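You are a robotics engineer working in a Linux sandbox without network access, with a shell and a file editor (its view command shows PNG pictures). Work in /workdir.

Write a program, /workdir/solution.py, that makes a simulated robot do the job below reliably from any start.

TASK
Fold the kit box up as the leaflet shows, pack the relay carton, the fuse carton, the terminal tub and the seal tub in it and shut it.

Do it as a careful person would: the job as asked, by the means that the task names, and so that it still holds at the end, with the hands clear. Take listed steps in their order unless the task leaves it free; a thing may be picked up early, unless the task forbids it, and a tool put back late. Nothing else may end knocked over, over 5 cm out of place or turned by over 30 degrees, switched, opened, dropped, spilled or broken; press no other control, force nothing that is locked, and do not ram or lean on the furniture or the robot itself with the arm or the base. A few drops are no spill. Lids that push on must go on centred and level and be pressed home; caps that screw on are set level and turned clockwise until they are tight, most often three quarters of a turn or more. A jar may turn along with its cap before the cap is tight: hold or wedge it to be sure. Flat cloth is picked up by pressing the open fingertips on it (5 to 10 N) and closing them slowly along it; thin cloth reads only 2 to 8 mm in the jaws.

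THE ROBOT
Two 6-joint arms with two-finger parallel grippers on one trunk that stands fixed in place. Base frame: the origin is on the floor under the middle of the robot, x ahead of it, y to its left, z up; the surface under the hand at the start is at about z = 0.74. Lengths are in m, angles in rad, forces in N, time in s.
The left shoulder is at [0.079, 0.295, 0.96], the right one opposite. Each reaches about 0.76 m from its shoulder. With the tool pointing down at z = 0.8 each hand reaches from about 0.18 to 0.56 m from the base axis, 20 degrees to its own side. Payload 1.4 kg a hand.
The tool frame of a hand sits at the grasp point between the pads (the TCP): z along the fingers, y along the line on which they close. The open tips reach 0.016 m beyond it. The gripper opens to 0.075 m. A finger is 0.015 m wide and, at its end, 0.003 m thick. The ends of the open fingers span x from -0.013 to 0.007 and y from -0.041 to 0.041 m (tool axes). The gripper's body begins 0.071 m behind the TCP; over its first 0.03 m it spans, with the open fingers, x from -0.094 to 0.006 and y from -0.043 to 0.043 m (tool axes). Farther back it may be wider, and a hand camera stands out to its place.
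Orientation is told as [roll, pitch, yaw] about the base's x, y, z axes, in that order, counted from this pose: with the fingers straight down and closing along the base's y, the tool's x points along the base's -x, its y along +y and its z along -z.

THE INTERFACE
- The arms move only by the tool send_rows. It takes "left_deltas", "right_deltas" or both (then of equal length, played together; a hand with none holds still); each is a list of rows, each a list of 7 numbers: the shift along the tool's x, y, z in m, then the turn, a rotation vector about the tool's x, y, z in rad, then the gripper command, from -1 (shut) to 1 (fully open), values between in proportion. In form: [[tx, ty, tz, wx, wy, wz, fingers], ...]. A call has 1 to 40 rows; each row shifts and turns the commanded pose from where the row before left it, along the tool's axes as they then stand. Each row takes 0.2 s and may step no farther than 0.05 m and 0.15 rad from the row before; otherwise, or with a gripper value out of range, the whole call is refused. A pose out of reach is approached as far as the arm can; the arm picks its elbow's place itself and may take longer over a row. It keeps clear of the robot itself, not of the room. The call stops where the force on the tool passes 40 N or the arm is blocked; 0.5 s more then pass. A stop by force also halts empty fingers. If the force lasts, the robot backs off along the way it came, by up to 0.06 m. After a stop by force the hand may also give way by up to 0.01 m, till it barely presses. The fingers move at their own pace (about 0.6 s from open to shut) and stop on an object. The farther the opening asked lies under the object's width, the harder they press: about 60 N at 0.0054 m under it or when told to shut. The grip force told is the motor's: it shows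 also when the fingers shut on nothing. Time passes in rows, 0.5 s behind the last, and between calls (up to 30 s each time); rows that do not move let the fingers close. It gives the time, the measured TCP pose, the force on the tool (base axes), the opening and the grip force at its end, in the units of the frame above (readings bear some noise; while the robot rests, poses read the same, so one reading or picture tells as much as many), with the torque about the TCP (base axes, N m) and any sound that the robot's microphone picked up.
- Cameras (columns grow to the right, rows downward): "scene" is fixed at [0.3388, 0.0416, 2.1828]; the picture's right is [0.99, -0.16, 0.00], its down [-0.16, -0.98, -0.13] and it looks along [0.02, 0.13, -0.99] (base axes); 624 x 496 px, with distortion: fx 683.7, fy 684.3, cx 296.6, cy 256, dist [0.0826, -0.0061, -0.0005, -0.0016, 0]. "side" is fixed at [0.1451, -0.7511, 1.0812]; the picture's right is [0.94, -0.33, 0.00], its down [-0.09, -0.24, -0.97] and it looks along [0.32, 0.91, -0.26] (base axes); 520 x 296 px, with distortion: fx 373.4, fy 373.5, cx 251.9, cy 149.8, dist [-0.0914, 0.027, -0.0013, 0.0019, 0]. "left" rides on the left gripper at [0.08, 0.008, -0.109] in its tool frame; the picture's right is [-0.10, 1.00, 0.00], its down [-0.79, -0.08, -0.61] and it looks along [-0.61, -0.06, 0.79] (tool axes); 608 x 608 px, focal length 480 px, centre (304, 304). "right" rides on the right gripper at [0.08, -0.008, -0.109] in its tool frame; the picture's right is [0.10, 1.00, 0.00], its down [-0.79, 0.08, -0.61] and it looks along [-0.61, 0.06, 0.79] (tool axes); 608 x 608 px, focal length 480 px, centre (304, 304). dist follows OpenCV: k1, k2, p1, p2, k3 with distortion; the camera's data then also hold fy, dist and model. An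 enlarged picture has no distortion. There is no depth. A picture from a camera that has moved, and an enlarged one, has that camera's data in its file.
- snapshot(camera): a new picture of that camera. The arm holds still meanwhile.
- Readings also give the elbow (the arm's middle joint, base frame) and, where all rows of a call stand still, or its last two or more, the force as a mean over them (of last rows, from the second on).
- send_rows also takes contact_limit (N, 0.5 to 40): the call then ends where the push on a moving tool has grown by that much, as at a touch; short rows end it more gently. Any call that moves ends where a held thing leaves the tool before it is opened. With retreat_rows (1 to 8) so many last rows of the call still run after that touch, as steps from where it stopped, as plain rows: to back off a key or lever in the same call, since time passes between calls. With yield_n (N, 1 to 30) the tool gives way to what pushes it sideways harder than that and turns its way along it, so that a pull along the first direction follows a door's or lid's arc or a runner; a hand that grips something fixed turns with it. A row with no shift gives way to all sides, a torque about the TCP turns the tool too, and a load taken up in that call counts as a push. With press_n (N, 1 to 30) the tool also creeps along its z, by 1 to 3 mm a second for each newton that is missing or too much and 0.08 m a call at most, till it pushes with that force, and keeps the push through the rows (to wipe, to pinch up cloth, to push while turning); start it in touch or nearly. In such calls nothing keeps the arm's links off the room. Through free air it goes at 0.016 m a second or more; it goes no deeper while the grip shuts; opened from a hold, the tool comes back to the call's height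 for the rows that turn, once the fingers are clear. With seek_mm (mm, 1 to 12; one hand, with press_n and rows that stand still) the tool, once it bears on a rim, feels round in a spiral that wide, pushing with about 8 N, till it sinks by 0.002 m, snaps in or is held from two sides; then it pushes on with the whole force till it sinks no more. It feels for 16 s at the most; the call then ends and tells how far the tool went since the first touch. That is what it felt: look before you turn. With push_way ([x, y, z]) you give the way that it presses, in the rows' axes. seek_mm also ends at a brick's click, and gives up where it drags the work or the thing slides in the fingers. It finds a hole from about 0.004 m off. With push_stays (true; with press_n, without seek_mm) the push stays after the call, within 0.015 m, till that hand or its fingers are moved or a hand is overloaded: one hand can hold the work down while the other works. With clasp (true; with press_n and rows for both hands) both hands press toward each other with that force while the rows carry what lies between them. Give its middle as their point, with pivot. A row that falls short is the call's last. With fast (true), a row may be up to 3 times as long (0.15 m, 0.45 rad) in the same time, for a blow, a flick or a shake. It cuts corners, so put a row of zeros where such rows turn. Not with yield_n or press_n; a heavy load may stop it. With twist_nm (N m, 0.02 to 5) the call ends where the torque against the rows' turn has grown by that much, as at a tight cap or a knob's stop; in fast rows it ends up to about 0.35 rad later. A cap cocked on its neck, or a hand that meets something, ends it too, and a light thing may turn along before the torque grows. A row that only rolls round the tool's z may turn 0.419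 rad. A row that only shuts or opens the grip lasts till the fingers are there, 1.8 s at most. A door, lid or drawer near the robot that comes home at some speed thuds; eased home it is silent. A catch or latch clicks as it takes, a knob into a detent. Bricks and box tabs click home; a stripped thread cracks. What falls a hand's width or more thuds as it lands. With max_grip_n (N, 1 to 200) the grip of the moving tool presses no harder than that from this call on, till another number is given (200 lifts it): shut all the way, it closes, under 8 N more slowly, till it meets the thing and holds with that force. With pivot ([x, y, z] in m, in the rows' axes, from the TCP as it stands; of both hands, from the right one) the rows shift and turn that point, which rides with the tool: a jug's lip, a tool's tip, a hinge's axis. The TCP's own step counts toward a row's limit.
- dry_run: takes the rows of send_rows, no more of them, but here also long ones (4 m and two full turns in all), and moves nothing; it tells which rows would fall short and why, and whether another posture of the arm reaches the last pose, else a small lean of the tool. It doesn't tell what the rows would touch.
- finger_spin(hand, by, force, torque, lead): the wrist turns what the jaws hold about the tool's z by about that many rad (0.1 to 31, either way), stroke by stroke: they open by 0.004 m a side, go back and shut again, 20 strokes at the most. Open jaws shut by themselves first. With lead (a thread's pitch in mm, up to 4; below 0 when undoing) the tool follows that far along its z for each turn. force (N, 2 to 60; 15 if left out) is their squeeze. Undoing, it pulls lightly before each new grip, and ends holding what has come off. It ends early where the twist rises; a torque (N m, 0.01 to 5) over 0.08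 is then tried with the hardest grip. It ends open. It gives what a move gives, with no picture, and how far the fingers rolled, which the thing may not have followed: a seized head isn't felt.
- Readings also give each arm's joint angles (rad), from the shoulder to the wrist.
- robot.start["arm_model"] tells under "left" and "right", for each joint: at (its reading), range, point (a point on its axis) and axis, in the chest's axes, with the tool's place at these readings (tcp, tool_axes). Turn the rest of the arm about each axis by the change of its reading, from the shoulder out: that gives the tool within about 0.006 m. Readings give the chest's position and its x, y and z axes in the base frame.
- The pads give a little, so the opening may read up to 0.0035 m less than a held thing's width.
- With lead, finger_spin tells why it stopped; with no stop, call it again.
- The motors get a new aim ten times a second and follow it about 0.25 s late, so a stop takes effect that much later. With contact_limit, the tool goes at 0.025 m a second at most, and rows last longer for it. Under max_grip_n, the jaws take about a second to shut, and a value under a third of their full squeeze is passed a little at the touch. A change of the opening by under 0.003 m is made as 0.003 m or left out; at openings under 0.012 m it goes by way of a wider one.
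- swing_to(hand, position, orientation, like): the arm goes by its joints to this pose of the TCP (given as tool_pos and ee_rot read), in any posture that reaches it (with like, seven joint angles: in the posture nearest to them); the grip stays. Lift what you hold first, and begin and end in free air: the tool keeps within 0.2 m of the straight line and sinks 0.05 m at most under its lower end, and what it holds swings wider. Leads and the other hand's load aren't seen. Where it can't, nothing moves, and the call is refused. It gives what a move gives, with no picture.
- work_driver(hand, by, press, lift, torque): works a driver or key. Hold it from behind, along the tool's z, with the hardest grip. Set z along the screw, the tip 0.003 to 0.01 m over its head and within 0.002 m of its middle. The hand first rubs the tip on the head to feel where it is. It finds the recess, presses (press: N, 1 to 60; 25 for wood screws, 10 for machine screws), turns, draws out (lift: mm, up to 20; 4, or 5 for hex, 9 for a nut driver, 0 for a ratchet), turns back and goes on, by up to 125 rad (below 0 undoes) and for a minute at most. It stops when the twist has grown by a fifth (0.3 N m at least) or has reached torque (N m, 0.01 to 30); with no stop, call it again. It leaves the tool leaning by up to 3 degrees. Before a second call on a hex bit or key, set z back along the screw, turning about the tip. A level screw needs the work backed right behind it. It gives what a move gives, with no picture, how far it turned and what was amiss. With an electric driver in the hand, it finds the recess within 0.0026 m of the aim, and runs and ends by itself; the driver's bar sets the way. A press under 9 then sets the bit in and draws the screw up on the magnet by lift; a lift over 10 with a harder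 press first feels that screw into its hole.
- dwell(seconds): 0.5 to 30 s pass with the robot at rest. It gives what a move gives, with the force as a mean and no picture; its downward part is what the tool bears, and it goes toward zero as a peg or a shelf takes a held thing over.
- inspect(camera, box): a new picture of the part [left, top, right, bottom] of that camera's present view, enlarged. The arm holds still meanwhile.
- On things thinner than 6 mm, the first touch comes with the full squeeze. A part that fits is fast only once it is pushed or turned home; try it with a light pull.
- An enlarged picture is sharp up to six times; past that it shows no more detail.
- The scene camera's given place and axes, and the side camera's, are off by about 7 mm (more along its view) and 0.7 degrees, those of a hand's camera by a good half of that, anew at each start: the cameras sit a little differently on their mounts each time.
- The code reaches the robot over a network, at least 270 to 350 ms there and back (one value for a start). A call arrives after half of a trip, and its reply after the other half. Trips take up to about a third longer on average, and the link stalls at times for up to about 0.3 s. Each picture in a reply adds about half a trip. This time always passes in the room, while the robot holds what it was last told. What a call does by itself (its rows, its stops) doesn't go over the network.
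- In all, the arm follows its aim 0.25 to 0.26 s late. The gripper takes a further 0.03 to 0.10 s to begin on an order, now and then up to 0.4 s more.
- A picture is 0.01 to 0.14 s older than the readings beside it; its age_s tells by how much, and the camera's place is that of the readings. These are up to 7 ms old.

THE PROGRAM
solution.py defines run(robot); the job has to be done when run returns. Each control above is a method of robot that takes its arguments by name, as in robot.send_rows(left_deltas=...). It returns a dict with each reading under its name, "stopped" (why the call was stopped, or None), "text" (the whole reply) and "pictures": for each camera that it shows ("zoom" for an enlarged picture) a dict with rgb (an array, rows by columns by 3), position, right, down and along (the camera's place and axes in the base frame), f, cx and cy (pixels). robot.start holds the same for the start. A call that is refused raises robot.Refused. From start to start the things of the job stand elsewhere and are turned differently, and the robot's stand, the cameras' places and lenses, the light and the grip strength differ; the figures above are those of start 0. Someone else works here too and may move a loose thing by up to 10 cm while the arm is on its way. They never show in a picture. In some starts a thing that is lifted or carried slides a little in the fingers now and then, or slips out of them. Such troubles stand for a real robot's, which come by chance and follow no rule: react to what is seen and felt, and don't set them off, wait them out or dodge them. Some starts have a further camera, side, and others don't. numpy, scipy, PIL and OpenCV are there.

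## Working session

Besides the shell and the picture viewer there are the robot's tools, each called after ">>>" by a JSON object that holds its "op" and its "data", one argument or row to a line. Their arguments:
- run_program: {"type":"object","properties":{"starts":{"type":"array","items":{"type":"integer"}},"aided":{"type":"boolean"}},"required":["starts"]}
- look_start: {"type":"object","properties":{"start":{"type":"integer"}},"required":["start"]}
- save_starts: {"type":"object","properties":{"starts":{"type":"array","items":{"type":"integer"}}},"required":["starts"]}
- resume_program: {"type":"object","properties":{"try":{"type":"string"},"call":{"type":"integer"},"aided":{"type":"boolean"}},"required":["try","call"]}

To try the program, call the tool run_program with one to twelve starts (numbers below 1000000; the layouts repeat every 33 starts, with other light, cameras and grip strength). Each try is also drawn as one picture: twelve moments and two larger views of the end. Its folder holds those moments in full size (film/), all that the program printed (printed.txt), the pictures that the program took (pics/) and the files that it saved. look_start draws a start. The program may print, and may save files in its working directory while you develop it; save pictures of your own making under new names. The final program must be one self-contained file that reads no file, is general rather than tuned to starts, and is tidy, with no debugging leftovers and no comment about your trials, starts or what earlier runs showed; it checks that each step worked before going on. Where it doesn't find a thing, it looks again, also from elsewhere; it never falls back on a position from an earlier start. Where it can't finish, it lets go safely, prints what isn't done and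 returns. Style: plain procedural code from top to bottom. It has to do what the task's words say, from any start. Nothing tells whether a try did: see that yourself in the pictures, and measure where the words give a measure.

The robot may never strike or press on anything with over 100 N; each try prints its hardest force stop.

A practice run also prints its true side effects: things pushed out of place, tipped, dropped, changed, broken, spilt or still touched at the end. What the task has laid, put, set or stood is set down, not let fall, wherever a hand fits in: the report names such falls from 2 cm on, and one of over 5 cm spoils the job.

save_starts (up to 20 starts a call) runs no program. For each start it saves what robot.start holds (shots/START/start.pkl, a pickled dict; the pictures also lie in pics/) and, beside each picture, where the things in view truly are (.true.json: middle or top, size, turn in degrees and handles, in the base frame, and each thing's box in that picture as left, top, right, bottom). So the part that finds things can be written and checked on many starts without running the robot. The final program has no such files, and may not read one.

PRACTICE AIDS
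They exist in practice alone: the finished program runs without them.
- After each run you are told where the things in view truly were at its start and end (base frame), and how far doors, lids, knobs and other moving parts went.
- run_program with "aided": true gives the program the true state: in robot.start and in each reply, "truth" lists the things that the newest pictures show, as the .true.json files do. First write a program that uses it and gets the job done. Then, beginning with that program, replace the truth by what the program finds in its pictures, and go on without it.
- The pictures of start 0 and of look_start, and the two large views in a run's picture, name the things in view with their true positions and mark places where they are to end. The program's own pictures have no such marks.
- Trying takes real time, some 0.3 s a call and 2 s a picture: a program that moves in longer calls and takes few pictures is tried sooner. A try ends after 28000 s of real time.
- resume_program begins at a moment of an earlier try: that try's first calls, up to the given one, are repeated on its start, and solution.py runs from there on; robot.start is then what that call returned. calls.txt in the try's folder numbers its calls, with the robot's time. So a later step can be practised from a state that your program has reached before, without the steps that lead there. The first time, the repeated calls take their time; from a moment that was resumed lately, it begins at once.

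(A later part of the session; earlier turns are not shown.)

```bash
cd /workdir; sed -n 405,636p dev/core.py
```

```text
def hands_mask(camera, picture, C):
    mask = np.zeros(picture['rgb'].shape[:2], np.uint8)
    for hand in HANDS:
        parts = gripper_parts(S.now[hand + '_gripper_width'])
        for part in parts[:1] + parts[3:] if hand == camera else parts:
            X = apply(tool(hand), part)
            depth = (X - C[:3, 3]) @ C[:3, 2]
            if depth.min() > 0.01:
                hull = cv2.convexHull(project(picture, C, X).round().astype(np.int32))
                cv2.fillConvexPoly(mask, hull, 1)
                cv2.polylines(mask, [hull], True, 1, int(2 + 0.004 * picture['f'] / depth.mean()))
    return mask > 0


def sample(image, points):
    return map_coordinates(image, [points[..., 1], points[..., 0]], order=1, mode='nearest')


def card_mask(red, blue, light):
    return (red > 0.06) & (red < 0.5) & (blue < -0.15) & (blue > -0.75) & (light > 0.25)


def bench_mask(red, blue, light):
    return (abs(red + 0.25) < 0.14) & (abs(blue + 0.18) < 0.16) & (light > 0.5)


def on_box(picture, C, mask):
    """Those patches of a mask that the box overlaps, as it is estimated."""
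    _, labels = cv2.connectedComponents(mask.astype(np.uint8))
    X = rim_in_room(panel_frames(box_pose(), S.x[FOLDS]))
    u = project(picture, C, X[(X - C[:3, 3]) @ C[:3, 2] > 0.02]).round().astype(int)
    u = u[((u >= 0) & (u < mask.shape[::-1])).all(1)]
    return mask & np.isin(labels, labels[u[:, 1], u[:, 0]])


def card_edges(camera, picture, C):
    """Points, to a fraction of a pixel, where card meets bench, and the normals that point off the card."""
    image, red, blue, light = hues(camera, picture)
    card = on_box(picture, C, card_mask(red, blue, light))
    warm = (cv2.GaussianBlur(red, (0, 0), 0.7) > 0).astype(np.uint8)
    ys, xs = np.nonzero(warm - cv2.erode(warm, np.array([[0, 1, 0], [1, 1, 1], [0, 1, 0]], np.uint8)))
    smooth = cv2.GaussianBlur(np.clip(red, -0.25, 0.25), (0, 0), 1.3)
    n = -unit(np.stack([cv2.Sobel(smooth, -1, 1, 0)[ys, xs], cv2.Sobel(smooth, -1, 0, 1)[ys, xs]], 1))
    u = np.stack([xs, ys], 1) + 0.5 * n
    dull = (red < -0.08) & (np.hypot(red + 0.25, blue + 0.18) < 0.3)
    keep = ((sample(card * 1.0, u - 3 * n) > 0.5) & (sample(dull * 1.0, u + 3 * n) > 0.5) & (sample(dull * 1.0, u + 6 * n) > 0.5)
            & ~hands_mask(camera, picture, C)[ys, xs] & (u > 4).all(1) & (u < np.array(red.shape[::-1]) - 5).all(1))
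    u, n = u[keep][::2], n[keep][::2]
    steps = np.arange(-3, 3.1, 0.5)
    profile = sample(image[..., 0] - image[..., 1] * np.exp(S.cast.get(camera, (0,))[0] - 0.25),
                     u[:, None] + steps[None, :, None] * n[:, None])
    share = ((profile - profile[:, -1:]) / np.maximum(profile[:, :1] - profile[:, -1:], 1)).clip(0, 1)
    return u + (0.5 * share.sum(1) - 3.25)[:, None] * n, n


def outline_in_view(picture, C, F):
    """The box's silhouette: points in the room, their panels, their pixels and their normals in the picture."""
    eye, R, X = C[:3, 3], F[RIM_PANEL, :3, :3], rim_in_room(F)
    N, Z = np.einsum('nij,nj->ni', R, RIM_NORMAL), R[:, :, 2]
    view = eye - X
    X = X - Z * (CARD / 2 * np.sign((view * Z).sum(1) * (view * N).sum(1)))[:, None]
    along = np.cross(Z, N)
    out = unit(np.cross(along, view))
    out *= np.sign((out * N).sum(1))[:, None]
    u = project(picture, C, X)
    size = np.array(picture['rgb'].shape[1::-1])
    k = np.nonzero((u > -80).all(1) & (u < size + 80).all(1) & (-view @ C[:3, 2] > 0.03))[0]
    k = k[np.isinf(first_hit(F, eye, X[k] + 0.0005 * out[k]))]
    n = unit(project(picture, C, X[k] + MM * along[k]) - u[k])[:, ::-1] * [1, -1]
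    n *= np.sign(((project(picture, C, X[k] + MM * out[k]) - u[k]) * n).sum(1))[:, None]
    return X[k], RIM_PANEL[k], u[k], n


def edge_rows(picture, C, F, X, panel, n, J_camera):
    """How far each edge point moves along its normal with each estimated figure."""
    g = np.stack([((project(picture, C, X + 1e-5 * e) - project(picture, C, X)) * n).sum(1) / 1e-5 for e in np.eye(3)], 1)
    H = -np.c_[g, np.cross(X - C[:3, 3], g)] @ J_camera
    H[:, BOX] = np.c_[g, np.cross(X - F[0, :3, 3], g)]
    for i in range(1, len(NAMES)):
        arm = X - apply(F[i], CREASE_AT[i])
        H[:, 5 + i] = CARRIED_BY[panel, i] * (np.cross(arm, g) @ (F[i, :3, :3] @ CREASE_AXIS[i]))
    return H


def match_view(camera, picture, edges, x, reaches):
    """Pull the estimate onto the edges of one picture. Gives it, its covariance and the share of edges explained."""
    points, normals = edges
    prior = np.linalg.inv(S.P + 1e-14 * np.eye(len(x)))
    J_camera = camera_jacobian(camera, picture, x)
    info, good = prior, np.zeros(len(points))
    for reach in reaches:
        C, F = camera_pose(camera, picture, x), panel_frames(box_pose(x), x[FOLDS])
        X, panel, u, n = outline_in_view(picture, C, F)
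        if len(X) < 5 or len(points) < 5:
            return x, S.P, 0.0
        pixel = picture['f'] * MM / ((X - C[:3, 3]) @ C[:3, 2])
        bend = 2 * max(reach, 3) * np.median(pixel)
        far, k = cKDTree(np.c_[u, bend * n]).query(np.c_[points, bend * normals])
        miss = ((points - u[k]) * n[k]).sum(1)
        scale = np.maximum(reach * pixel[k], 1.0)
        near = far < 2.5 * scale + 1.5 * pixel[k] + 0.2 * bend
        H = edge_rows(picture, C, F, X, panel, n, J_camera)[k]
        noise = (0.4 ** 2 + (0.25 * pixel[k]) ** 2 + (0.15 * scale) ** 2) * (4 + 4 * pixel[k])
        step = np.zeros(len(x))
        for _ in range(3):
            good = near / (1 + ((miss - H @ step) / scale) ** 2) ** 2
            info = prior + (H.T * (good / noise)) @ H
            step = np.linalg.solve(info, (H.T * (good / noise)) @ miss + prior @ (S.x - x))
        x = x + step
    P = np.linalg.inv(info)
    return x, (P + P.T) / 2, good.mean()


def absorb(camera, picture, wary=1):
    """Update the estimate from a picture's edges; the less sure it is, the farther and the more often they are sought."""
    C, F = camera_pose(camera, picture, S.x), panel_frames(box_pose(), S.x[FOLDS])
    edges = card_edges(camera, picture, C)
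    X, panel, _, n = outline_in_view(picture, C, F)
    if len(X) < 20 or len(edges[0]) < 40:
        return False
    H = edge_rows(picture, C, F, X, panel, n, camera_jacobian(camera, picture, S.x))
    doubts = np.sqrt(((H @ S.P) * H).sum(1)) * ((X - C[:3, 3]) @ C[:3, 2]) / picture['f'] / MM
    reach = np.clip(2.5 * np.percentile(doubts, 70), 5, 20) * wary
    reaches = list(np.geomspace(reach, 1.0, int(3.5 * np.log(reach)))) + [0.8, 0.8]
    best = match_view(camera, picture, edges, S.x, reaches)
    for _ in range(int(reach / 3)):
        if best[2] < 0.72:
            guess = S.rng.multivariate_normal(S.x, S.P, check_valid='ignore')
            best = max(best, match_view(camera, picture, edges, guess, reaches), key=lambda match: match[2])
    S.last_fit = best[2], len(edges[0]), reach  #dev
    if best[2] > 0.4:
        S.x, S.P = best[:2]
    return best[2] > 0.4


def take(camera):
    reply = S.robot.snapshot(camera=camera)
    note(reply)
    return reply['pictures'][camera]


def take_close(centre, radius):
    """An enlarged picture from the scene camera of the place about a point."""
    whole = S.scene
    C = camera_pose('scene', whole, S.x)
    u = project(whole, C, np.asarray(centre, float))
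    half = radius * whole['f'] / np.linalg.norm(centre - C[:3, 3])
    size = np.array(whole['rgb'].shape[1::-1])
    half = np.minimum(half * size / size.min(), size / 2)
    u = np.clip(u, half, size - half)
    reply = S.robot.inspect(camera='scene', box=[int(v) for v in np.r_[u - half, u + half]])
    note(reply)
    return reply['pictures']['zoom']


CELL = 0.003
PLAN = np.stack([*np.meshgrid(np.arange(-80, 360) * CELL, np.arange(-220, 220) * CELL), np.full((440, 440), TABLE)], -1)


def plan_view(camera, picture, image):
    """An image that goes with a picture, laid out on the bench's plan: rows run along y and columns along x."""
    u = project(picture, camera_pose(camera, picture, S.x), PLAN).clip(-9, 9999).astype(np.float32)
    return cv2.remap(image.astype(np.float32), u, None, cv2.INTER_LINEAR)


def free_spots(camera, picture):
    """Points of the bench about which the picture shows it bare."""
    bench = (plan_view(camera, picture, bench_mask(*hues(camera, picture)[1:])) > 0.5).astype(np.uint8)
    room = cv2.distanceTransform(cv2.medianBlur(bench, 3), cv2.DIST_L2, 5) * CELL
    return PLAN[::6, ::6][room[::6, ::6] > 0.036]


def survey(picture):
    """Find the bench's front edge and the foot of the leaflet's stand."""
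    _, red, blue, light = hues('scene', picture)
    X = PLAN

    def plan(mask):
        return (plan_view('scene', picture, mask) > 0.5).astype(np.uint8)
    share = plan(bench_mask(red, blue, light) & (light > 0.65))[20:-20].mean(0)
    rise = np.convolve(np.minimum(share, 0.6 * share.max()), [1] * 13 + [-1] * 13, 'same') * (abs(X[0, :, 0] - 0.23) < 0.22)
    S.edge = X[0, rise.argmax(), 0] - CELL / 2
    pale = plan((abs(red - 0.05) < 0.14) & (blue > -0.25) & (light > 1.0)) * ((X[..., 0] > 0.38) & (abs(X[..., 1]) < 0.45))
    pale = cv2.morphologyEx(cv2.morphologyEx(pale, cv2.MORPH_CLOSE, np.ones((3, 3))), cv2.MORPH_OPEN, np.ones((3, 3)))
    count, labels, stats, _ = cv2.connectedComponentsWithStats(pale)
    if count > 1 and stats[1:, cv2.CC_STAT_AREA].max() > 700:
        board = X[labels == 1 + stats[1:, cv2.CC_STAT_AREA].argmax()]
        turns = np.arange(-40, 41) * DEG
        depths = [board @ rz(turn)[:, 0] for turn in turns]
        R = rz(turns[np.argmax([(depth < depth.min() + 0.012).sum() for depth in depths])])
        behind, along = (board @ R)[:, :2].T
        S.stand = frame(R, R @ [behind.min(), along[behind < behind.min() + 0.035].min(), TABLE])


def stand_gaps(points):
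    """How far points are from the leaflet's stand, whose board leans back from its foot."""
    behind, along, up = apply(inv(S.stand), points).T
    return np.hypot(np.maximum(-along, 0), np.maximum(0.45 * up - 0.89 * behind, 0))


def evidence(camera, picture):
    """Lines of sight past the box: the eye, their ends, whether they show card or bench, and the area (mm2) of each."""
    C = camera_pose(camera, picture, S.x)
    _, red, blue, light = hues(camera, picture)
    pixel = picture['f'] * MM / np.linalg.norm(S.x[:3] - C[:3, 3])
    stride, free = int(3 * pixel) + 1, ~hands_mask(camera, picture, C)
    card, bench = (cv2.erode((mask & free).astype(np.uint8), np.ones((int(5 * pixel) | 1,) * 2))[::stride, ::stride] > 0
                   for mask in (on_box(picture, C, card_mask(red - 0.06, blue + 0.1, light)), bench_mask(red, blue, light)))
    v, u = np.nonzero(card | bench)
    rays = np.c_[(np.c_[u, v] * stride + 0.5 - [picture['cx'], picture['cy']]) / picture['f'], np.ones(len(u))] @ C[:3, :3].T
    ends = C[:3, 3] + rays * (TABLE - C[2, 3]) / np.minimum(rays[:, 2:], -0.01)
    near = (np.linalg.norm(ends - S.x[:3], axis=1) < 0.45) & (stand_gaps(ends) > 0.01) & (ends[:, 0] > S.edge - 0.1)
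    return C[:3, 3], ends[near], card[v, u][near], (stride / pixel) ** 2


def contradiction(x, eye, ends, card, area):
    """The area (mm2) that shows card where an estimate has bench, or bench where it has card."""
    F, aside = panel_frames(box_pose(x), x[FOLDS]), rz(x[5]) @ [0.0012, 0.0012, 0]
    one, other = (np.isfinite(first_hit(F, eye, ends + d)) != card for d in (aside, -aside))
    return area * (one & other).sum()


def guess_folds(names, sights):
    """Try each of these folds at all angles, and expect it where the picture contradicts it least."""
    for name in names * min(len(names), 2):
        costs = {}
        for degrees in (fold(name), *range(0, 121, 8)):
            x = S.x.copy()
            x[5 + NAMES.index(name)] = degrees * DEG
            costs[degrees] = contradiction(x, *sights) + 2 * abs(degrees - fold(name))
        expect(name, min(costs, key=costs.get), 6)
```

```bash
cd /workdir; sed -n 1,290p dev/steps.py
```

```text
import core
from core import *


def step(hand, place, stance, width=0, pad=None, force=(0, 0, 0)):
    """A step in the box's axes (mm, degrees, N) as told for the right hand; the left hand's is its mirror image.

    With pad (a bearing), the place is not the middle between the tips but the tip of the finger on that side.
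    """
    R = attitude(*stance)
    aside = 0 if pad is None else np.sign(R[:, 1] @ [cos(pad), sin(pad), 0]) * width / 2
    place = np.array(place) - aside * R[:, 1]
    mirror = np.diag([SIGN[hand], 1, 1])
    return Step(at(*mirror @ place, mirror @ R @ np.diag([1, SIGN[hand], 1])), width, rz(S.x[5]) @ mirror @ force)


def wait(seconds):
    note(S.robot.dwell(seconds=seconds))
    core.trace('wait')  #dev


def hold_floor(hand, x, y, press=16, stance=(-90, 0, 28), check=True):
    high = max(18, (present(hand).pose[2, 3] - TABLE) / MM)
    follow({hand: [step(hand, (x, y, z), stance) for z in (high, 18)]})
    if check:
        look_before(hand)
    follow({hand: [step(hand, (x, y, 3), stance, force=(0, 0, -f)) for f in (0, press)]}, 0.04)


def lift_hand(hand, z=85):
    M, width, _ = present(hand)
    follow({hand: [Step(M, width), Step(shifted(M, UP * max(TABLE + z * MM - M[2, 3], 0)), width)]})


def stand_by(hand):
    lift_hand(hand)
    travel(hand, step(hand, (170, 0, 85), (-90, 0, 15)))
    anchor(hand)


def edge_point(radius, angle, bite, lean):
    """Distance out and height of a fingertip whose pad bears on the edge of a flap (mm)."""
    slope = min(lean, 90 - angle)
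    return (radius * cos(angle) + 1.5 * sin(angle) - bite * sin(slope),
            1.5 + radius * sin(angle) - 1.5 * cos(angle) - bite * cos(slope))


def reached(hand):
    """Where the fingertips are, in the terms of step()."""
    return (inv(box_place()) @ core.tip(hand))[:3, 3] / MM * [SIGN[hand], 1, 1]


def prise_side(hand, grip=13):
    def P(x, z, force=(0, 0, 0)):
        return step(hand, (x, 0, z), (-90, 0, 6), 36, 0, force)
    follow({hand: [P(140, 70), P(137, 9)]})
    look_before(hand)
    follow({hand: [P(135, 0, (0, 0, -4)), P(129, 0, (-grip, 0, -4))]}, 0.03, rest=2)
    for z in range(6, 43, 3):
        follow({hand: [P(129, z, (-grip, 0, 0))]}, 0.02, rest=0)
        grip *= min(1, MOST_LAG / abs(ik(hand, S.aim[hand]) - S.q[hand]).max())
        if reached(hand)[2] > 22:
            break
    x, _, z = reached(hand) + [18, 0, 0]
    follow({hand: [P(x, z), P(x, 62), P(142, 62), P(142, 9)]}, 0.1)


def push_side(hand):
    def P(angle, push):
        lean = np.interp(angle, (20, 90, 150), (25, 15, 5))
        out, z = edge_point(43, angle, np.interp(angle, (5, 60, 110), (3, 7, 10)), lean)
        rise = min(lean, 90 - angle)
        return step(hand, (86.5 + out, 0, max(z, 0)), (-90, 0, lean), 36, 0, (-push * cos(rise), 0, push * sin(rise)))
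    follow({hand: [step(hand, (x, 0, 0), (-90, 0, 25), 36, 0, (-f, 0, -3)) for x, f in ((139, 0), (129, 7))]}, 0.03, rest=2)
    follow({hand: [P(a, np.interp(a, (20, 45, 70, 120, 135, 150), (8, 4, 3, 3, 5, 9))) for a in range(10, 151, 10)]}, 0.035)
    wait(25)
    back = [P(a, 0) for a in range(135, 65, -15)]
    follow({hand: back + [step(hand, (108, 0, 70), (-90, 0, 15), 36, 0)]}, 0.05)
    expect(hand[0] + 'side', 85, 6)
    expect(hand[0] + 'fe', -6, 8)
    expect(hand[0] + 'be', -6, 8)


def turn_ear(hand, end, last=132):
    """Swing the front (end -1) or back (end 1) ear inward."""
    def P(angle, z=22, push=0):
        c, s = cos(angle), sin(angle)
        stance = (min(90 - angle, 45), 10, 18) if end < 0 else (-90, -40, 20)
        return step(hand, (90 - 36 * s + 6 * c, end * (63.2 + 36 * c + 6 * s), z), stance, force=(-push * c, -push * end * s, 0))
    follow({hand: [P(-25, 80), P(-25)]})
    look_before(hand)
    follow({hand: [P(angle, push=1) for angle in np.linspace(0, last, 10)]}, 0.04)
    wait(10)
    follow({hand: [P(last - 30), P(last - 60), P(last - 65, 80)]}, 0.06)
    expect(hand[0] + ('fe' if end < 0 else 'be'), 82, 8)


def raise_side(hand):
    hold_floor(OTHER[hand], 34, 0, 20)
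    if fold(hand[0] + 'side') < 10:
        prise_side(hand)
    push_side(hand)


def turn_ears(hand):
    """Swing both ears of one side inward, and look at them with the other hand's camera."""
    ears = {1: hand[0] + 'be', -1: hand[0] + 'fe'}
    hold_floor(OTHER[hand], 34, 0)
    for end, name in ears.items():
        if fold(name) < 72:
            turn_ear(hand, end)
    stand_by(hand)
    lift_hand(OTHER[hand])
    follow({OTHER[hand]: [step(OTHER[hand], (70, 0, 100), (-10, -60, 15), 75)]})
    look(OTHER[hand], *ears.values())


def stance2(camera, sideways, back):
    """A stance from a lean to the hand's own side and a lean toward the front of the box."""
    return camera, np.arctan2(-back, sideways) / DEG, np.hypot(sideways, back)


def on_blank(name, place, **folds):
    """A point of a panel (mm, as told on the flat blank) and the panel's axes, in the box's axes, at these folds."""
    angles = S.x[FOLDS].copy()
    for key, degrees in folds.items():
        angles[NAMES.index(key) - 1] = degrees * DEG
    F = panel_frames(frame(p=(0, 0, CARD / 2)), angles)[NAMES.index(name)]
    return apply(F, np.array(place) * MM) / MM, F[:3, :3]


def posed(hand, place, R, width, force=(0, 0, 0)):
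    mirror = np.diag([SIGN[hand], 1, 1])
    return Step(at(*mirror @ place, mirror @ R @ np.diag([1, SIGN[hand], 1])), width, rz(S.x[5]) @ mirror @ force)


def pinch(hand, name, place, bearing, camera, width, back_off=0, force=(0, 0, 0), **folds):
    """A step with the jaws about a panel's faces, the fingers pointing along a bearing of the flat blank."""
    point, axes = on_blank(name, (*place, 0), **folds)
    z = np.array([cos(bearing), sin(bearing), 0])
    x = camera * np.cross(UP, z)
    R = axes @ np.stack([x, np.cross(z, x), z], 1)
    return posed(hand, point - back_off * R[:, 2], R, width, force)


def put_estimate(place):
    S.x[:2], S.x[5] = place[:2, 3], yaw_of(place) * DEG


def shift_box(hand, place):
    """Carry the pinched box to another place."""
    grip = inv(box_place()) @ present(hand).pose
    put_estimate(place)
    follow({hand: [Step(place @ grip, 0)]}, 0.05, 0.3)
    box_may_have_moved(0.003, 0.02)


def on_wall(hand, z, width):
    return step(hand, (87, 5, z), stance2(-90, 0, 8), width)


def take_wall(hand):
    travel(hand, on_wall(hand, 85, 30), on_wall(hand, 55, 30))
    look_before(hand)
    follow({hand: [on_wall(hand, 22, 30)]}, 0.08)
    set_grip(hand, 0)


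def slip_under(hand, beside, under):
    follow({hand: [beside._replace(pose=shifted(beside.pose, UP * 0.08)), beside, under]}, 0.1)


BESIDE_ROLL = stance2(-45, 33, -6)


def raise_front():
    """Tilt the tray by a back ear, lay the flat front panels on a finger of the other hand, and bend them up with that."""
    def on_ear(z, width, tilt=0):
        there, pivot = step('right', (-52, 63.5, z), stance2(0, 28, 0), width), box_place() @ frame(p=(0.0865, 0.0665, 0))
        return there._replace(pose=pivot @ frame(ry(tilt * DEG) @ rx(-0.2 * tilt * DEG)) @ inv(pivot) @ there.pose)

    def under(front=0, out=0, push=0):
        R, width = rx(-0.4 * front * DEG) @ attitude(*stance2(-90, 63, 2)), np.interp(front, (0, 50), (42, 70))
        point, _ = on_blank('inner', (60 + out, -151, -1.5 - np.interp(front, (0, 75), (11, 27))), front=front, top=0, inner=0)
        point[2] = max(point[2], 5)
        return posed('left', point + np.sign(R[2, 1]) * R[:, 1] * width / 2, R, width, push * np.array([-0.3, sin(front), cos(front)]))
    travel('right', on_ear(85, 30), on_ear(58, 30))
    look_before('right')
    follow({'right': [on_ear(18, 30)]}, 0.08)
    set_grip('right', 0)
    follow({'right': [on_ear(20, 0, 9)]}, 0.05)
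    slip_under('left', under(out=48), under())
    settle(['left'], 0.003, 2)
    follow({'right': [on_ear(18, 0, 4)]}, 0.05)
    set_grip('right', 26)
    follow({'right': [on_ear(62, 26, 4)]})
    hold_floor('right', 16, 8, 22, BESIDE_ROLL, False)
    follow({'left': [under(a, 0, f) for a, f in ((12, 4), (25, 4.5), (40, 3.5), (55, 3), (75, 3))]}, 0.05)
    wait(5)
    follow({'left': [under(55), under(35), under(26), under(26, 56)]}, 0.06)
    expect('front', 33, 10)
    follow({'left': [step('left', (110, -140, 70), stance2(-10, 25, 10), 30)]})
    look('left', 'front')


def roll_point(front, top, inner, bite, lean):
    """Where a fingertip bears on the outside of the inner wall near its edge, and the slope of that contact."""
    angles = np.cumsum([front, top, inner])
    slope = min(lean, 90 - angles[2])
    y = -66.5 - cos(angles) @ [43, 6.9, 39.8] - 1.5 * sin(angles[2]) + bite * sin(slope)
    z = 1.5 + sin(angles) @ [43, 6.9, 39.8] - 1.5 * cos(angles[2]) - bite * cos(slope)
    return y, z, slope


def work(hand, goal, way, most, lag):
    """Go to a step, pushing harder and harder one way while the fingertips lag (mm). Gives whether they get there."""
    way = rz(S.x[5]) @ way
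    for extra in range(0, most + 1, 2):
        follow({hand: [goal._replace(force=goal.force + extra * way)]}, 0.04, rest=2)
        if (goal.pose - tip(hand))[:3, 3] @ way < lag * MM:
            return True
    return False


ROLL = [  # front, top, inner, lean, opening, push
    (28, 7, 6, 25, 0, 4), (42, 7, 6, 25, 0, 3), (58, 6, 5, 22, 0, 2.5), (75, 6, 5, 18, 14, 2.5), (90, 8, 7, 12, 24, 3),
    (92, 18, 14, 8, 32, 7), (92, 32, 12, 6, 36, 6), (92, 48, 10, 6, 42, 5), (92, 68, 9, 10, 46, 5), (91, 85, 12, 14, 46, 8)]
FOLD_DOWN = [  # height of the outer fingertip, opening, lean, downward push
    (35, 39, 14, 6), (28, 39, 8, 8), (24, 37, 3, 6), (20, 31, 0, 4), (17, 24, 0, 2), (17, 18, 0, 0)]


def roll_front(hand):
    """Push the front wall upright and on over its top, till the inner wall lies level over the tray."""
    def P(front, top, inner, lean, width=0, push=0, off=0, x=29):
        y, z, slope = roll_point(*np.maximum([front, top, inner], [fold('front'), fold('top'), fold('inner')]), 13, lean - 10)
        return step(hand, (x, y - 3 * max(cos(slope), 0) - off, max(z, 3)), stance2(0, 30 - 0.5 * lean, lean), width, 90,
                    (0, push * cos(slope), push * sin(slope)))
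    beside = P(0, 0, 0, 20, off=22, x=150)
    follow({hand: [beside._replace(pose=shifted(beside.pose, UP * 0.03)), P(0, 0, 0, 22, off=22, x=90), P(0, 0, 0, 25, off=18)]})
    look_before(hand)
    if fold('front') < 15:
        raise Lost('the front wall lies flat')
    follow({hand: [P(0, 0, 0, 25)] + [P(*row) for row in ROLL[:6] if row[0] > fold('front')]}, 0.04)
    if not work(hand, P(*ROLL[6]), [0, 1, 0], 6, 10):
        return False
    follow({hand: [P(*row) for row in ROLL[7:]]}, 0.04)
    return work(hand, P(*ROLL[-1]), -UP, 6, 6) and reached(hand)[1] > -72


def on_front(hand, z, width, lean=0, down=0, back=0, y=-68):
    """The outer finger on the outside of the front wall."""
    return step(hand, (30, y, z), stance2(0, 30 - 0.5 * max(lean, 0), lean), width, -90, (0, back, -down))


def straddle_front(hand):
    """Stand a front wall that is curled already upright with the outer finger, the inner one over the inner wall."""
    def P(front, off=0, up=0, push=0):
        point, _ = on_blank('front', (30, -100, -1.5), front=front)
        return on_front(hand, point[2] + up, 48, 28, back=push, y=point[1] - off)
    follow({hand: [P(fold('front'), 20, 60), P(fold('front'), 20)]})
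    follow({hand: [P(front, push=2.5) for front in np.linspace(fold('front'), 90, 4)]}, 0.04)
    return True


def fold_down(hand):
    """Press the inner wall down into the tray with the inner finger, while the outer one backs the front wall."""
    return all(work(hand, on_front(hand, z, width, lean, down, 3), -UP, 16, 5) for z, width, lean, down in FOLD_DOWN)


def lock_front(hand):
    """Squeeze the inner wall to the front wall, then ease the grip while the other hand presses the tabs home."""
    def about(z, back, width=0):
        return step(hand, (30, -60 - (z > 20) * 3, z), stance2(0, 30, back), width)

    def on_top(z, push=0):
        return step(other, (52, -62, z), stance2(-80, 36, 0), force=(0, 0, -push))
    other = OTHER[hand]
    for k in range(3):
        set_grip(hand, 0, max_grip_n=200)
        for back in (3, 6, 9, 12):
            follow({hand: [about(17, back)]}, 0.03, 0.2, rest=2)
            if S.now[hand + '_gripper_width'] < 0.0115:
                break
        if S.now[hand + '_gripper_width'] < 0.006:
            break
        follow({hand: [about(17, 0)]}, 0.03, 0.2)
        if k == 0:
            follow({other: [step(other, (x, 14, z), BESIDE_ROLL) for x, z in ((33, 3), (56, 60))] + [on_top(62), on_top(56)]}, 0.1)
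            settle([other], 0.0015, 2)
        for squeeze in (16, 10, 6):
```

```bash
cd /workdir; sed -n 291,540p dev/steps.py; cat dev/main.py
```

```text
            follow({other: [on_top(47), on_top(47, 6)]}, 0.03)
            follow({hand: [about(17, 0)]}, rest=4, max_grip_n=squeeze)
            follow({other: [on_top(46, 20)]}, rest=5)
            if 'click' in S.heard:
                break
        follow({other: [on_top(47), on_top(57)]})
        if 'click' in S.heard:
            break
        set_grip(hand, 20)
    if S.width[other] == 0 and reached(other)[2] > 30:
        follow({other: [step(other, (90, -62, 85), stance2(-80, 36, 0))]})
    return 'click' in S.heard


def fold_front(hand='left'):
    S.heard = ''
    hold_floor(OTHER[hand], 33, 14, 20, BESIDE_ROLL)
    folds = {'front': 45}
    if (straddle_front if fold('top') + fold('inner') > 85 else roll_front)(hand):
        folds = {'front': 52, 'top': 54, 'inner': max(fold('inner'), 4)}
        if fold_down(hand):
            folds = {'front': 90, 'top': 84, 'inner': 95} if lock_front(hand) else {'front': 52, 'top': 52, 'inner': 56}
    M, width, _ = present(hand)
    follow({hand: [Step(M, width), Step(M, max(width, 36)), Step(shifted(M, rz(S.x[5]) @ [0, -0.015, 0.05]), max(width, 36))]},
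           0.06, max_grip_n=200)
    for name, degrees in folds.items():
        expect(name, degrees, 2 if 'click' in S.heard else 6)
    for name in ('rside', 'lside', 'rfe', 'lfe') * ('click' in S.heard):
        expect(name, 90, 1.5)


def raise_lid(place):
    def under(back=0, lid=0, out=0, push=0):
        angle = back + lid
        point, _ = on_blank('lid', (96 + out, np.interp(angle, (30, 90), (168, 196)), -1.5), back=back, lid=lid)
        point += [0, 7 * sin(angle), -18 * max(cos(angle), 0)]
        point[2] = max(point[2], 2)
        return step('right', point, stance2(-90, 52, 12), 0, force=(0, -push * sin(angle), push * cos(angle)))
    take_wall('left')
    follow({'left': [on_wall('left', 57, 0)]}, 0.05)
    shift_box('left', place)
    slip_under('right', under(out=45), under())
    follow({'left': [on_wall('left', 26, 0)]}, 0.05)
    set_grip('left', 30)
    follow({'left': [on_wall('left', 70, 30)]})
    hold_floor('left', 32, -12, 18, stance2(20, 26, 14), False)
    follow({'right': [under(b, 5, 0, f) for b, f in ((10, 3), (20, 3), (35, 2), (50, 1.5), (65, 1.5), (80, 1.5), (92, 2))]}, 0.05)
    follow({'right': [under(91, a, 0, f) for a, f in ((15, 4), (28, 4), (40, 3))]}, 0.05)
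    wait(10)
    follow({'right': [under(b, a) for b, a in ((75, 30), (60, 24), (45, 15))] + [under(42, 12, 45)]}, 0.06)
    expect('back', 48, 6)
    expect('lid', 20, 6)


def sloped(slope):
    """The folds of back wall and lid when the lid is drawn from its rest to this slope."""
    extra = slope - fold('back') - fold('lid')
    return {'back': fold('back') + 0.6 * extra, 'lid': fold('lid') + 0.4 * extra}


def take_lid(hand, name, place, bearing, upright=86):
    """Put the open jaws about a panel of the leaning lid, draw the lid upright with them and shut them."""
    def P(slope, width, back_off=0):
        there, held = (pinch(hand, name, place, bearing, 1, width, **sloped(s), **{name: 0}).pose for s in (slope, upright))
        R = rz(-SIGN[hand] * 0.45 * (upright - slope) * DEG) @ held[:3, :3]
        return Step(frame(R, there[:3, 3] - back_off * MM * R[:, 2]), width)
    leaning = fold('back') + fold('lid')
    follow({hand: [P(leaning - 2, 60, 55)]})
    look_before(hand)
    follow({hand: [P(leaning - 2, 60), P((leaning + upright) / 2, 44), P(upright, 16)]}, 0.07)
    set_grip(hand, 0)
    for panel, degrees in sloped(upright).items():
        expect(panel, degrees, 2)


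def on_wing(hand, wing, width=0, back_off=0):
    return pinch(hand, 'rwing', (100, 176), 204, 1, width, back_off, **sloped(86), rwing=wing)


def on_flap(hand, width=0, back_off=0, flap=0, slope=86, place=(52, 220), bearing=215):
    return pinch(hand, 'flap', place, bearing, 1, width, back_off, **sloped(slope), flap=flap)


def astride(hand, x, front, width, push=0):
    """The jaws astride the upright lid's side edge, the front pad this far before the lid."""
    middle, _ = on_blank('lid', (x, 164, front - width / 2), **sloped(86))
    there = posed(hand, middle, np.eye(3), width, (-push, 0, 0))
    return there._replace(pose=frame(on_wing(hand, 0).pose[:3, :3], there.pose[:3, 3]))


def twist_wing(hand, last=113):
    """Pinch a wing and twist it inward as far as the hand can."""
    follow({hand: [on_wing(hand, 0, 40, 45), on_wing(hand, 0, 40), on_wing(hand, 0, 14)]}, 0.08)
    set_grip(hand, 0)
    follow({hand: [on_wing(hand, a) for a in np.linspace(0, last, 9)]}, 0.05, 0.4, rest=15)
    follow({hand: [on_wing(hand, a) for a in (96, 80, 64)]}, 0.05, 0.4)
    set_grip(hand, 24)
    follow({hand: [on_wing(hand, 64, 24, 36), on_wing(hand, 34, 30, 38), astride(hand, 130, 22, 38)]}, 0.08)


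def lay_wing_over(hand):
    """Slide the jaws over the lid's edge, so that they lay the wing over against the lid. Gives whether they get there."""
    follow({hand: [astride(hand, 130, 22, 38), astride(hand, 104, 22, 38)]}, 0.08)
    settle([hand], 0.0015, 3)
    follow({hand: [astride(hand, 92, 22, 38), astride(hand, 79, 22, 38, 1.5)]}, 0.03)
    follow({hand: [astride(hand, 70, 22, 30, 2), astride(hand, 50, 22, 26, 2.5)]}, 0.03, rest=2)
    there = reached(hand)[0] < 68
    if there:
        settle([hand], 0.004, 2)
        follow({hand: [astride(hand, 48, 11, 12.5, 1)]}, 0.03)
        wait(5)
    follow({hand: [astride(hand, 50, 38, 42), astride(hand, 100, 38, 56), astride(hand, 132, 38, 56)]}, 0.05)
    return there


def fold_wing(hand):
    name = hand[0] + 'wing'
    twist_wing(hand)
    for _ in range(3):
        there = lay_wing_over(hand)
        expect(name, 92, 5)
        look('scene', name)
        if there and fold(name) > 82:
            return


def hand_over_flap(hand, back_off, **grasp):
    follow({hand: [on_flap(hand, 30, back_off, **grasp), on_flap(hand, 30, 0, **grasp), on_flap(hand, 14, 0, **grasp)]}, 0.08)
    set_grip(hand, 0)
    set_grip(OTHER[hand], 30)
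    follow({OTHER[hand]: [on_flap(OTHER[hand], 30, 70)]}, 0.08)


def fold_flap(hand, last=120):
    def P(flap, slope, width=0, back_off=0):
        return on_flap(hand, width, back_off, flap, slope, (50, 257), 229)
    follow({hand: [P(a, np.interp(a, (0, 20, 120), (86, 80, 41))) for a in np.linspace(0, last, 12)]}, 0.05, 0.4)
    wait(8)
    follow({hand: [P(last * 0.8, 54), P(last * 0.58, 64)]}, 0.05, 0.4)
    set_grip(hand, 18)
    follow({hand: [P(last * 0.58, 64, 18, 50)]}, 0.06)
    expect('flap', 0.58 * last, 8)
    expect('back', 41, 6)
    expect('lid', 20, 6)


def fold_wings_and_flap():
    hold_floor('left', 32, -12, 18, stance2(20, 26, 14))
    take_lid('right', 'flap', (52, 220), 215)
    lift_hand('left')
    follow({'left': [step('left', (170, 0, 100), (-60, 0, 40))]})
    fold_wing('left')
    hand_over_flap('left', 62)
    fold_wing('right')
    hand_over_flap('right', 38, place=(50, 257), bearing=229)
    follow({'left': [step('left', (170, 0, 120), (-20, 0, 40))]})
    hold_floor('left', 36, -12, 18, stance2(20, 27, 14), False)
    fold_flap('right')


def on_lid(hand, back, lid, push=0, x=60, along=75, clear=0):
    slope = back + lid
    point, axes = on_blank('lid', (x, 109.8 + along, -1.5 - clear - np.interp(slope, (100, 180), (7, 2))), back=back, lid=lid)
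    return step(hand, point, stance2(-90, np.interp(slope, (100, 180), (52, 35)), 12), force=push * axes[:, 2])


def on_corner(hand, gape, flap, wider=0, above=0, push=0):
    """The open jaws astride the fold between lid and flap, one fingertip on each."""
    folds = {'back': 90, 'lid': 90 - gape, 'flap': flap}
    upper, _ = on_blank('lid', (20, 208, -1.5), **folds)
    lower, axes = on_blank('flap', (20, 254, -1.5), **folds)
    across = upper - lower
    return step(hand, (upper + lower) / 2 + UP * above, stance2(0, 18, np.arctan2(across[2], across[1]) / DEG),
                np.linalg.norm(across) + wider, force=push * axes[:, 2] - 1.2 * UP * (above == 0))


def spread_walls():
    """Push the side walls outward, as far as their ears let them, to make room for the wings."""
    def both(*steps):
        return {hand: [step(hand, (x, -18, z), stance2(-90, 12, 6), force=(push, 0, 0)) for x, z, push in steps] for hand in HANDS}
    follow(both((73, 85, 0), (73, 58, 0)))
    for hand in HANDS:
        look_before(hand)
    follow(both((73, 33, 0), (79, 33, 0), (79, 33, 5)), 0.04, rest=6)
    follow(both((76, 33, 0), (76, 58, 0), (110, 85, 0)), 0.06)


def on_roll(z, width, y=-63, back=0):
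    return step('left', (45, y, z), stance2(0, 12, back), width)


def swing_lid():
    """Push the lid over, while the other hand holds the box at first. Gives whether its wings go in between the walls."""
    back, lid = fold('back'), fold('lid')
    follow({'left': [on_roll(85, 34), on_roll(60, 34)],
            'right': [on_lid('right', back, lid, x=140, clear=15), on_lid('right', back, lid, clear=15)]}, 0.1)
    look_before('left')
    follow({'left': [on_roll(32, 34)]}, 0.06)
    set_grip('left', 0)
    follow({'right': [on_lid('right', b, a, f) for b, a, f in ((back, lid, 0), (60, 22, 0.5), (75, 25, 0.8), (86, 27, 1))]}, 0.05)
    set_grip('left', 30)
    follow({'left': [on_roll(56, 30, back=15), on_roll(60, 30, -115, 15)]}, 0.1)
    follow({'right': [on_lid('right', 90, a, 2.2) for a in (36, 47, 59)]}, 0.05, rest=2)
    lag = (reached('right') - on_blank('lid', (60, 184.8, -5), back=90, lid=59)[0]) @ [0, sin(31), cos(31)]
    expect('back', 90, 1)
    expect('lid', 59 - 0.76 * lag, 5)
    box_may_have_moved(0.003, 0.03)
    if look('left', 'lid') and fold('lid') > 50:
        return True
    way = [on_lid('right', b, a) for b, a in ((90, 42), (80, 30), (60, 24))]
    follow({'right': way + [on_lid('right', 49, 23, x=x, clear=15) for x in (60, 140)]}, 0.05)
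    expect('back', 49, 5)
    expect('lid', 23, 5)
    return False


def tuck_flap():
    """Bend the flap in behind the front wall, with a finger behind the box, and press the lid down."""
    def behind(x, y, z, push=0):
        return step('right', (x, y, z), stance2(-72, 46, -7), force=(0, -push, 0))

    def pressing(gape, width, lean, push=0):
        point, _ = on_blank('lid', (20, 208, -1.5), back=90, lid=90 - gape)
        return step('left', point, stance2(0, 18, lean), width, 90, (0, 0, -push))
    follow({'right': [on_lid('right', 90, 59, 2.2)]}, 0.05)
    settle(['right'], 0.003, 2)
    follow({'left': [on_roll(125, 40, -115, 10), on_corner('left', 32, 70, 6, 25), on_corner('left', 32, 70, 6, 4)]}, 0.1)
    follow({'left': [on_corner('left', 26, 70, 4)]}, 0.04)
    follow({'right': [on_lid('right', 90, 58, clear=15), behind(70, 92, 75), behind(40, 92, 14), behind(-8, 88, 10)]}, 0.1)
    follow({'right': [behind(-8, 75, 10)]}, 0.03)
    tuck = (25, 80, 1.2), (25, 90, 2.7), (25, 100, 4.2), (24, 108, 5.2), (17, 108, 5.2), (11, 104, 4.5)
    follow({'left': [on_corner('left', gape, flap, push=f) for gape, flap, f in tuck],
            'right': [behind(-8, 75, 10, max(f - 2, 0)) for _, _, f in tuck]}, 0.02)
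    follow({'left': [pressing(10, 35, 20, 2), pressing(6, 32, 10, 3), pressing(0, 31, 0, 4), pressing(0, 31, 0, 6)],
            'right': [behind(-8, y, 10) for y in (75, 75, 80, 88)]}, 0.03)
    wait(10)
    follow({'left': [pressing(0, 31, 0), pressing(25, 31, 0)], 'right': [behind(20, 92, 14), behind(60, 92, 60)]}, 0.03)
    for name, degrees in (('back', 88), ('lid', 92), ('flap', 86)):
        expect(name, degrees, 4)
    stand_by('right')
    follow({'left': [step('left', (130, -20, 85), stance2(-10, 22, 5), 75)]})
    look('left', 'lid', 'back')
import core
from core import *
from steps import *
from items import *
from moves import *

# ---------------------------------------------------------------- the job


def attempt(what, action, done, *doubtful):
    """Do a step, and again if need be, until the box is seen to be as it should."""
    for _ in range(3):
        if done():
            return
        core.trace('BEGIN ' + what)  #dev
        earlier = S.x[FOLDS].copy()
        try:
            action()
        except Lost:
            core.trace('LOST')  #dev
            release(*HANDS)
        for hand in HANDS:
            stand_by(hand)
        locate(*doubtful, earlier=earlier)
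    if not done():
        raise Unfinished(what + ' did not work')


def bring_to(part):
    place = best_place(part)
    attempt('moving the box', lambda: move_by_wall(place), lambda: is_at(place, 0.018, 5))


def look_round():
    withdraw(*HANDS)
    survey(take('scene'))
    search_box(180)
    locate()
    for hand in HANDS:
        calibrate(hand, 4)
    locate()
    survey(take('scene'))


def make_ready():
    lay_out()
    for hand in HANDS:
        calibrate(hand, 3)
    for hand in HANDS:
        stand_by(hand)


def fold_sides():
    for hand in ('right', 'left'):
        side = hand[0] + 'side'
        attempt('raising the %s wall' % hand, lambda: raise_side(hand), lambda: fold(side) > 76, side)
    for hand in HANDS:
        attempt('turning the %s ears in' % hand, lambda: turn_ears(hand), lambda: min(fold(hand[0] + 'fe'), fold(hand[0] + 'be')) > 72)


def close_front():
    def lift_and_roll():
        bring_to('front')
        attempt('raising the front wall', raise_front, lambda: fold('front') > 17)
        bring_to('front')
        fold_front()
    attempt('rolling the front wall', lift_and_roll, lambda: 'click' in S.heard and fold('front') > 80, 'front', 'top', 'inner')


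def stand_lid():
    attempt('raising the lid', lambda: raise_lid(best_place('lid')), lambda: fold('back') + fold('lid') > 55, 'back')
    bring_to('wings')


def fold_lid():
    attempt('folding the wings and the flap', fold_wings_and_flap, lambda: fold('flap') > 40, 'rwing', 'lwing', 'flap')


def pack_all():
    withdraw(*HANDS)
    for _ in range(14):
        locate()
        missing = [name for name in ITEMS if not (find_item(name) and packed(name))]
        if not missing:
            return
        pack(missing[0])
    raise Unfinished('the %s could not be packed' % ' and the '.join(missing))


def close_box():
    def shut():
        bring_to('wings')
        for hand in HANDS:
            stand_by(hand)
        spread_walls()
        if swing_lid():
            tuck_flap()
    attempt('shutting the lid', shut, lambda: fold('back') + fold('lid') > 174, 'lid', 'rwing', 'lwing')
    withdraw(*HANDS)


STAGES = [
    ('finding the blank', look_round), ('laying it out', make_ready), ('folding the sides and the ears', fold_sides),
    ('locking the front wall', close_front), ('raising the lid', stand_lid), ('folding the wings and the flap', fold_lid),
    ('packing the box', pack_all), ('shutting the box', close_box)]


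def carry_out(stage):
    """Do a stage; where a hand runs into something, let go, find the box again and take the stage up once more."""
    for _ in range(2):
        try:
            return stage()
        except Lost:
            core.trace('LOST STAGE')  #dev
            release(*HANDS)
            withdraw(*HANDS)
            locate()
    stage()


def run(robot):
    begin(robot)
    for k, (_, stage) in enumerate(STAGES):
        try:
            carry_out(stage)
        except (Unfinished, Lost, robot.Refused) as trouble:
            print('Stopped: %s. Not done: %s.' % (trouble, ', '.join(what for what, _ in STAGES[k:])))
            with contextlib.suppress(Lost, robot.Refused):
                release(*HANDS)
                withdraw(*HANDS)
            return
    print('The box is folded, packed and shut.')
```

```bash
cd /workdir; cat dev/moves.py
```

```text
import core
from core import *
from steps import *
from items import *

# ---------------------------------------------------------------- bringing the box where the arms can work on it

VIEWS = [  # place of the fingertips (mm) and stance from which a hand's camera looks at the blank
    ((60, 30, 130), (-60, -30, 15)), ((60, 40, 90), (-100, 0, 25)), ((60, 10, 110), (-10, -90, 10)),
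    ((100, 20, 50), (-80, 0, 35)), ((40, 60, 60), (-50, -60, 15))]
PLACES = {  # for each part of the job, places for the box (x, y, yaw), from the one that the arms reach best
    'sides': [(0.437, -0.025, -92), (0.435, -0.04, -94), (0.4, -0.07, -98), (0.385, -0.12, -101), (0.33, -0.2, -110)],
    'front': [(0.437, -0.025, -92), (0.435, -0.04, -94), (0.435, -0.11, -95), (0.43, -0.17, -99)],
    'lid': [(0.385, 0, -92), (0.37, -0.06, -95), (0.34, -0.12, -95), (0.32, -0.18, -95)],
    'wings': [(0.385, 0, -92), (0.37, -0.04, -95), (0.33, -0.06, -90), (0.3, -0.1, -90)],
}
BLANK = RIM_POINT[::5]
TAKEN_UP = {  # points that the box and the hands reach on the leaflet's side
    'sides': np.vstack([BLANK, [-0.17, 0.18, 0.085]]), 'front': BLANK, 'lid': BLANK,
    'wings': np.array([(x, 0.135, 0.05) for x in np.linspace(-0.34, 0.1, 20)])}
MIDDLE = frame(p=(0, 0.055, 0))
GRIPS = [  # two points of the blank's edge (mm) with their outward bearings, and the force that squeezes them
    (((129.3, 45), 0), ((-129.3, 45), 180), 7), (((129.3, 50), 0), ((-129.3, -25), 180), 7),
    (((129.3, -25), 0), ((-129.3, 50), 180), 7), (((0, 267.3), 90), ((0, -156.2), -90), 5),
    (((50, 267.3), 90), ((-48, -159.2), -90), 5), (((-50, 267.3), 90), ((48, -159.2), -90), 5)]
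TURNING_SPOTS = [(0.41, -0.03), (0.41, -0.12), (0.45, -0.06)]
Hold = collections.namedtuple('Hold', 'point outward along tilt')


def calibrate(hand, count):
    """Look at the flat blank from several sides, to learn where the hand and its camera truly are."""
    middle = box_place() @ MIDDLE
    upright = place_of(min(middle[0, 3] - 0.055, 0.43), np.clip(middle[1, 3], -0.2, 0.2), -90)
    seen = 0
    for k, (place, stance) in enumerate(VIEWS * 2):
        M = upright @ inv(box_place()) @ step(hand, place, stance).pose
        while joint_room(hand, M) < 0.25 and np.linalg.norm((M[:3, 3] - SHOULDER[hand])[:2]) > 0.33:
            M = shifted(M, 0.01 * unit((SHOULDER[hand] - M[:3, 3]) * [1, 1, 0]))
        while stand_gaps(hand_points(M, 75)).min() < 0.05:
            M = shifted(M, [-0.01, 0, 0])
        if joint_room(hand, M) < 0.1 or room_gap(hand_points(M, 75)) < 0.03:
            continue
        travel(hand, Step(M, 75), speed=0.22)
        if not S.calibrated[hand]:
            absorb_fingertips(hand, take(hand))
        if look(hand):
            seen, S.calibrated[hand] = seen + 1, S.calibrated[hand] or seen > 0
        elif k % 2:
            withdraw(hand)
            locate()
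        if seen == count:
            return withdraw(hand)
    raise Unfinished("the %s hand's camera could not make out the blank" % hand)


def locate(*doubtful, earlier=None):
    """Find the box from above and read these folds afresh; if need be, search the bench for it, also as folded earlier."""
    box_may_have_moved(0.006, 0.04)
    if look('scene', *doubtful):
        return
    withdraw(*HANDS)
    x, P = S.x.copy(), S.P.copy()
    for turn in (30, 60, 180):
        for folds in [x[FOLDS]] if earlier is None else [x[FOLDS], earlier]:
            S.x, S.P = x.copy(), P.copy()
            S.x[FOLDS] = folds
            search_box(turn)
            if look('scene', *doubtful):
                return
    raise Unfinished('the box could not be made out')


def outline_gap(B):
    """How far the flat blank would be from the leaflet's stand at this place."""
    return stand_gaps(apply(B, BLANK)).min()


def best_place(part):
    """The place for a part of the job that the arms reach best, on the bench and clear of the leaflet."""
    for A, B in zip(PLACES[part], PLACES[part][1:]):
        for x, y, yaw in np.linspace(A, B, 8):
            x = max(x, S.edge + (0.07 if part == 'wings' else 0.075))
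            if part in ('sides', 'front') and x > 0.42 and 0.142 < x - S.edge < 0.178:
                x = S.edge + (0.142 if S.edge > 0.278 else 0.178)
            place = place_of(x, y, yaw)
            if stand_gaps(apply(place, TAKEN_UP[part])).min() > 0.018:
                return place
    return place


def is_at(place, far=0.012, angle=4):
    return all(np.less(apart(box_place(), place), (far, angle * DEG)))


def way_through(*corners):
    """Places of the flat blank as its middle goes through these corners (x, y, yaw), giving way to the leaflet's stand."""
    way, least = [box_place()], min(0.015, outline_gap(box_place()))
    for A, B in zip(corners, corners[1:]):
        count = int(max(np.linalg.norm(np.subtract(A, B)[:2]) / 0.015, abs(A[2] - B[2]) / 6)) + 1
        for corner in np.linspace(A, B, count + 1)[1:]:
            M = place_of(*corner) @ inv(MIDDLE)
            while outline_gap(M) < least:
                M = shifted(M, S.stand[:3, :3] @ [-0.002, -0.003, 0])
            way.append(M)
    return way


def on_edge(hold, out=0, z=0, force=(0, 0, 0)):
    """The outer finger's pad at a point of the blank's edge."""
    outward, aside = (np.array([cos(b), sin(b), 0]) for b in (hold.outward, hold.along))
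    lean = 11 * outward + hold.tilt * aside
    stance = hold.along, np.arctan2(lean[1], lean[0]) / DEG, np.linalg.norm(lean)
    return step('right', np.r_[hold.point, z + 6 * sin(hold.tilt)] + out * outward, stance, 36, hold.outward, force)


def longest_hold(hand, point, outward, way):
    """For how many places of a way a hand can keep its pad on this point of the edge, and how it holds it then."""
    along = min((outward - 90, outward + 90), key=lambda b: cos(b + yaw_of(way[0])))
    best = 0, None
    for hold in (Hold(point, outward, along, tilt) for tilt in (0, 14, 28)):
        held, count = inv(box_place()) @ on_edge(hold).pose, 0
        for B in way:
            if joint_room(hand, shifted(B @ held, 0.03 * UP)) < 0.15 or room_gap(hand_points(B @ held, 36)) < 0.02:
                break
            count += 1
        if count > best[0] and apply(way[0], np.r_[point, 0] * MM)[0] > S.edge + 0.02:
            best = count, hold
    return best


def best_grip(way):
    """The holds with which the two hands get farthest along a way: how many places, the holds and the squeeze."""
    best = 1, None, 0
    for one, other, squeeze in GRIPS:
        for edges in ((one, other), (other, one)):
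            count, holds = len(way), {}
            for hand, edge in zip(HANDS, edges):
                if count > best[0]:
                    count, holds[hand] = longest_hold(hand, *edge, way[:count])
            if count > best[0]:
                best = count, holds, squeeze
    return best


def carries_needed(way):
    count = best_grip(way)[0]
    return np.inf if count == 1 else 1 if count == len(way) else 1 + carries_needed(way[count - 1:])


def way_to(place):
    """The way to a place that takes the fewest carries: straight there, or with the blank turned about where there is room."""
    A, B = ((*(M @ MIDDLE)[:2, 3], yaw_of(M)) for M in (box_place(), place))
    turn = wrap((B[2] - A[2]) * DEG) / DEG
    options = []
    for yaw in A[2] + np.array([turn, turn - 360 * np.sign(turn)][:1 + (abs(turn) > 120)]):
        for corners in [[]] + [[(x, y, A[2]), (x, y, yaw)] for x, y in TURNING_SPOTS if x > S.edge + 0.08]:
            way = way_through(A, *corners, (*B[:2], yaw))
            options.append((carries_needed(way) + len(way) / 25, way))
            if options[0][0] < 3:
                return way
    cost, way = min(options, key=lambda option: option[0])
    if np.isinf(cost):
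        raise Unfinished('the blank could not be brought within reach')
    return way


def carry_blank(way):
    """Squeeze the flat blank between a finger of each hand and carry it along a way as far as they can."""
    count, holds, squeeze = best_grip(way)
    core.trace('carry %d of %d %s' % (count, len(way), list(map(tuple, holds.values()))))  #dev

    def both(*steps):
        paths = {}
        for hand in HANDS:
            inward = unit(np.r_[np.subtract(holds[OTHER[hand]].point, holds[hand].point), 0])
            paths[hand] = [on_edge(holds[hand], out, z, push * inward - down * UP) for out, z, push, down in steps]
        return paths
    for hand in HANDS:
        travel(hand, *both((10, 55, 0, 0), (10, 30, 0, 0))[hand])
        look_before(hand)
    follow(both((9, 8, 0, 0), (7, 0, 0, 4)), 0.05)
    follow(both((0, 0, squeeze, 3)), 0.02, rest=2)
    follow(both((0, 0, squeeze, 0), (0, 10, squeeze, 0)), 0.03)
    paths = {hand: [] for hand in HANDS}
    for B in way[1:count]:
        put_estimate(B)
        for hand, path in both((0, 10, squeeze, 0)).items():
            paths[hand] += path
    follow(paths, 0.05, 0.25)
    settle(HANDS, 0.004, 2)
    follow(both((0, 1, squeeze, 0), (0, 1, 0, 0), (10, 2, 0, 0)), 0.04)
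    follow(both((12, 45, 0, 0)))
    box_may_have_moved(0.01, 0.06)


def lay_out():
    """Bring the flat blank to its place for folding, with the other things out of the way."""
    for _ in range(12):
        places = [best_place(part) for part in PLACES]
        there = is_at(places[0])
        way = [box_place()] if there else way_to(places[0])
        make_room(way + places)
        locate()
        if not is_at(way[0]):
            continue
        if there:
            return
        try:
            carry_blank(way)
        except Lost:
            release(*HANDS)
        withdraw(*HANDS)
        locate()
    raise Unfinished('the blank could not be brought within reach')


def move_by_wall(place):
    """Pinch a side wall and draw the box to a place."""
    hand = 'right' if min(S.x[1], place[1, 3]) < -0.03 else 'left'
    take_wall(hand)
    follow({hand: [on_wall(hand, 30, 0)]}, 0.05)
    shift_box(hand, place)
    follow({hand: [on_wall(hand, 23, 0)]}, 0.05)
    set_grip(hand, 30)
    follow({hand: [on_wall(hand, 85, 30)]})
```

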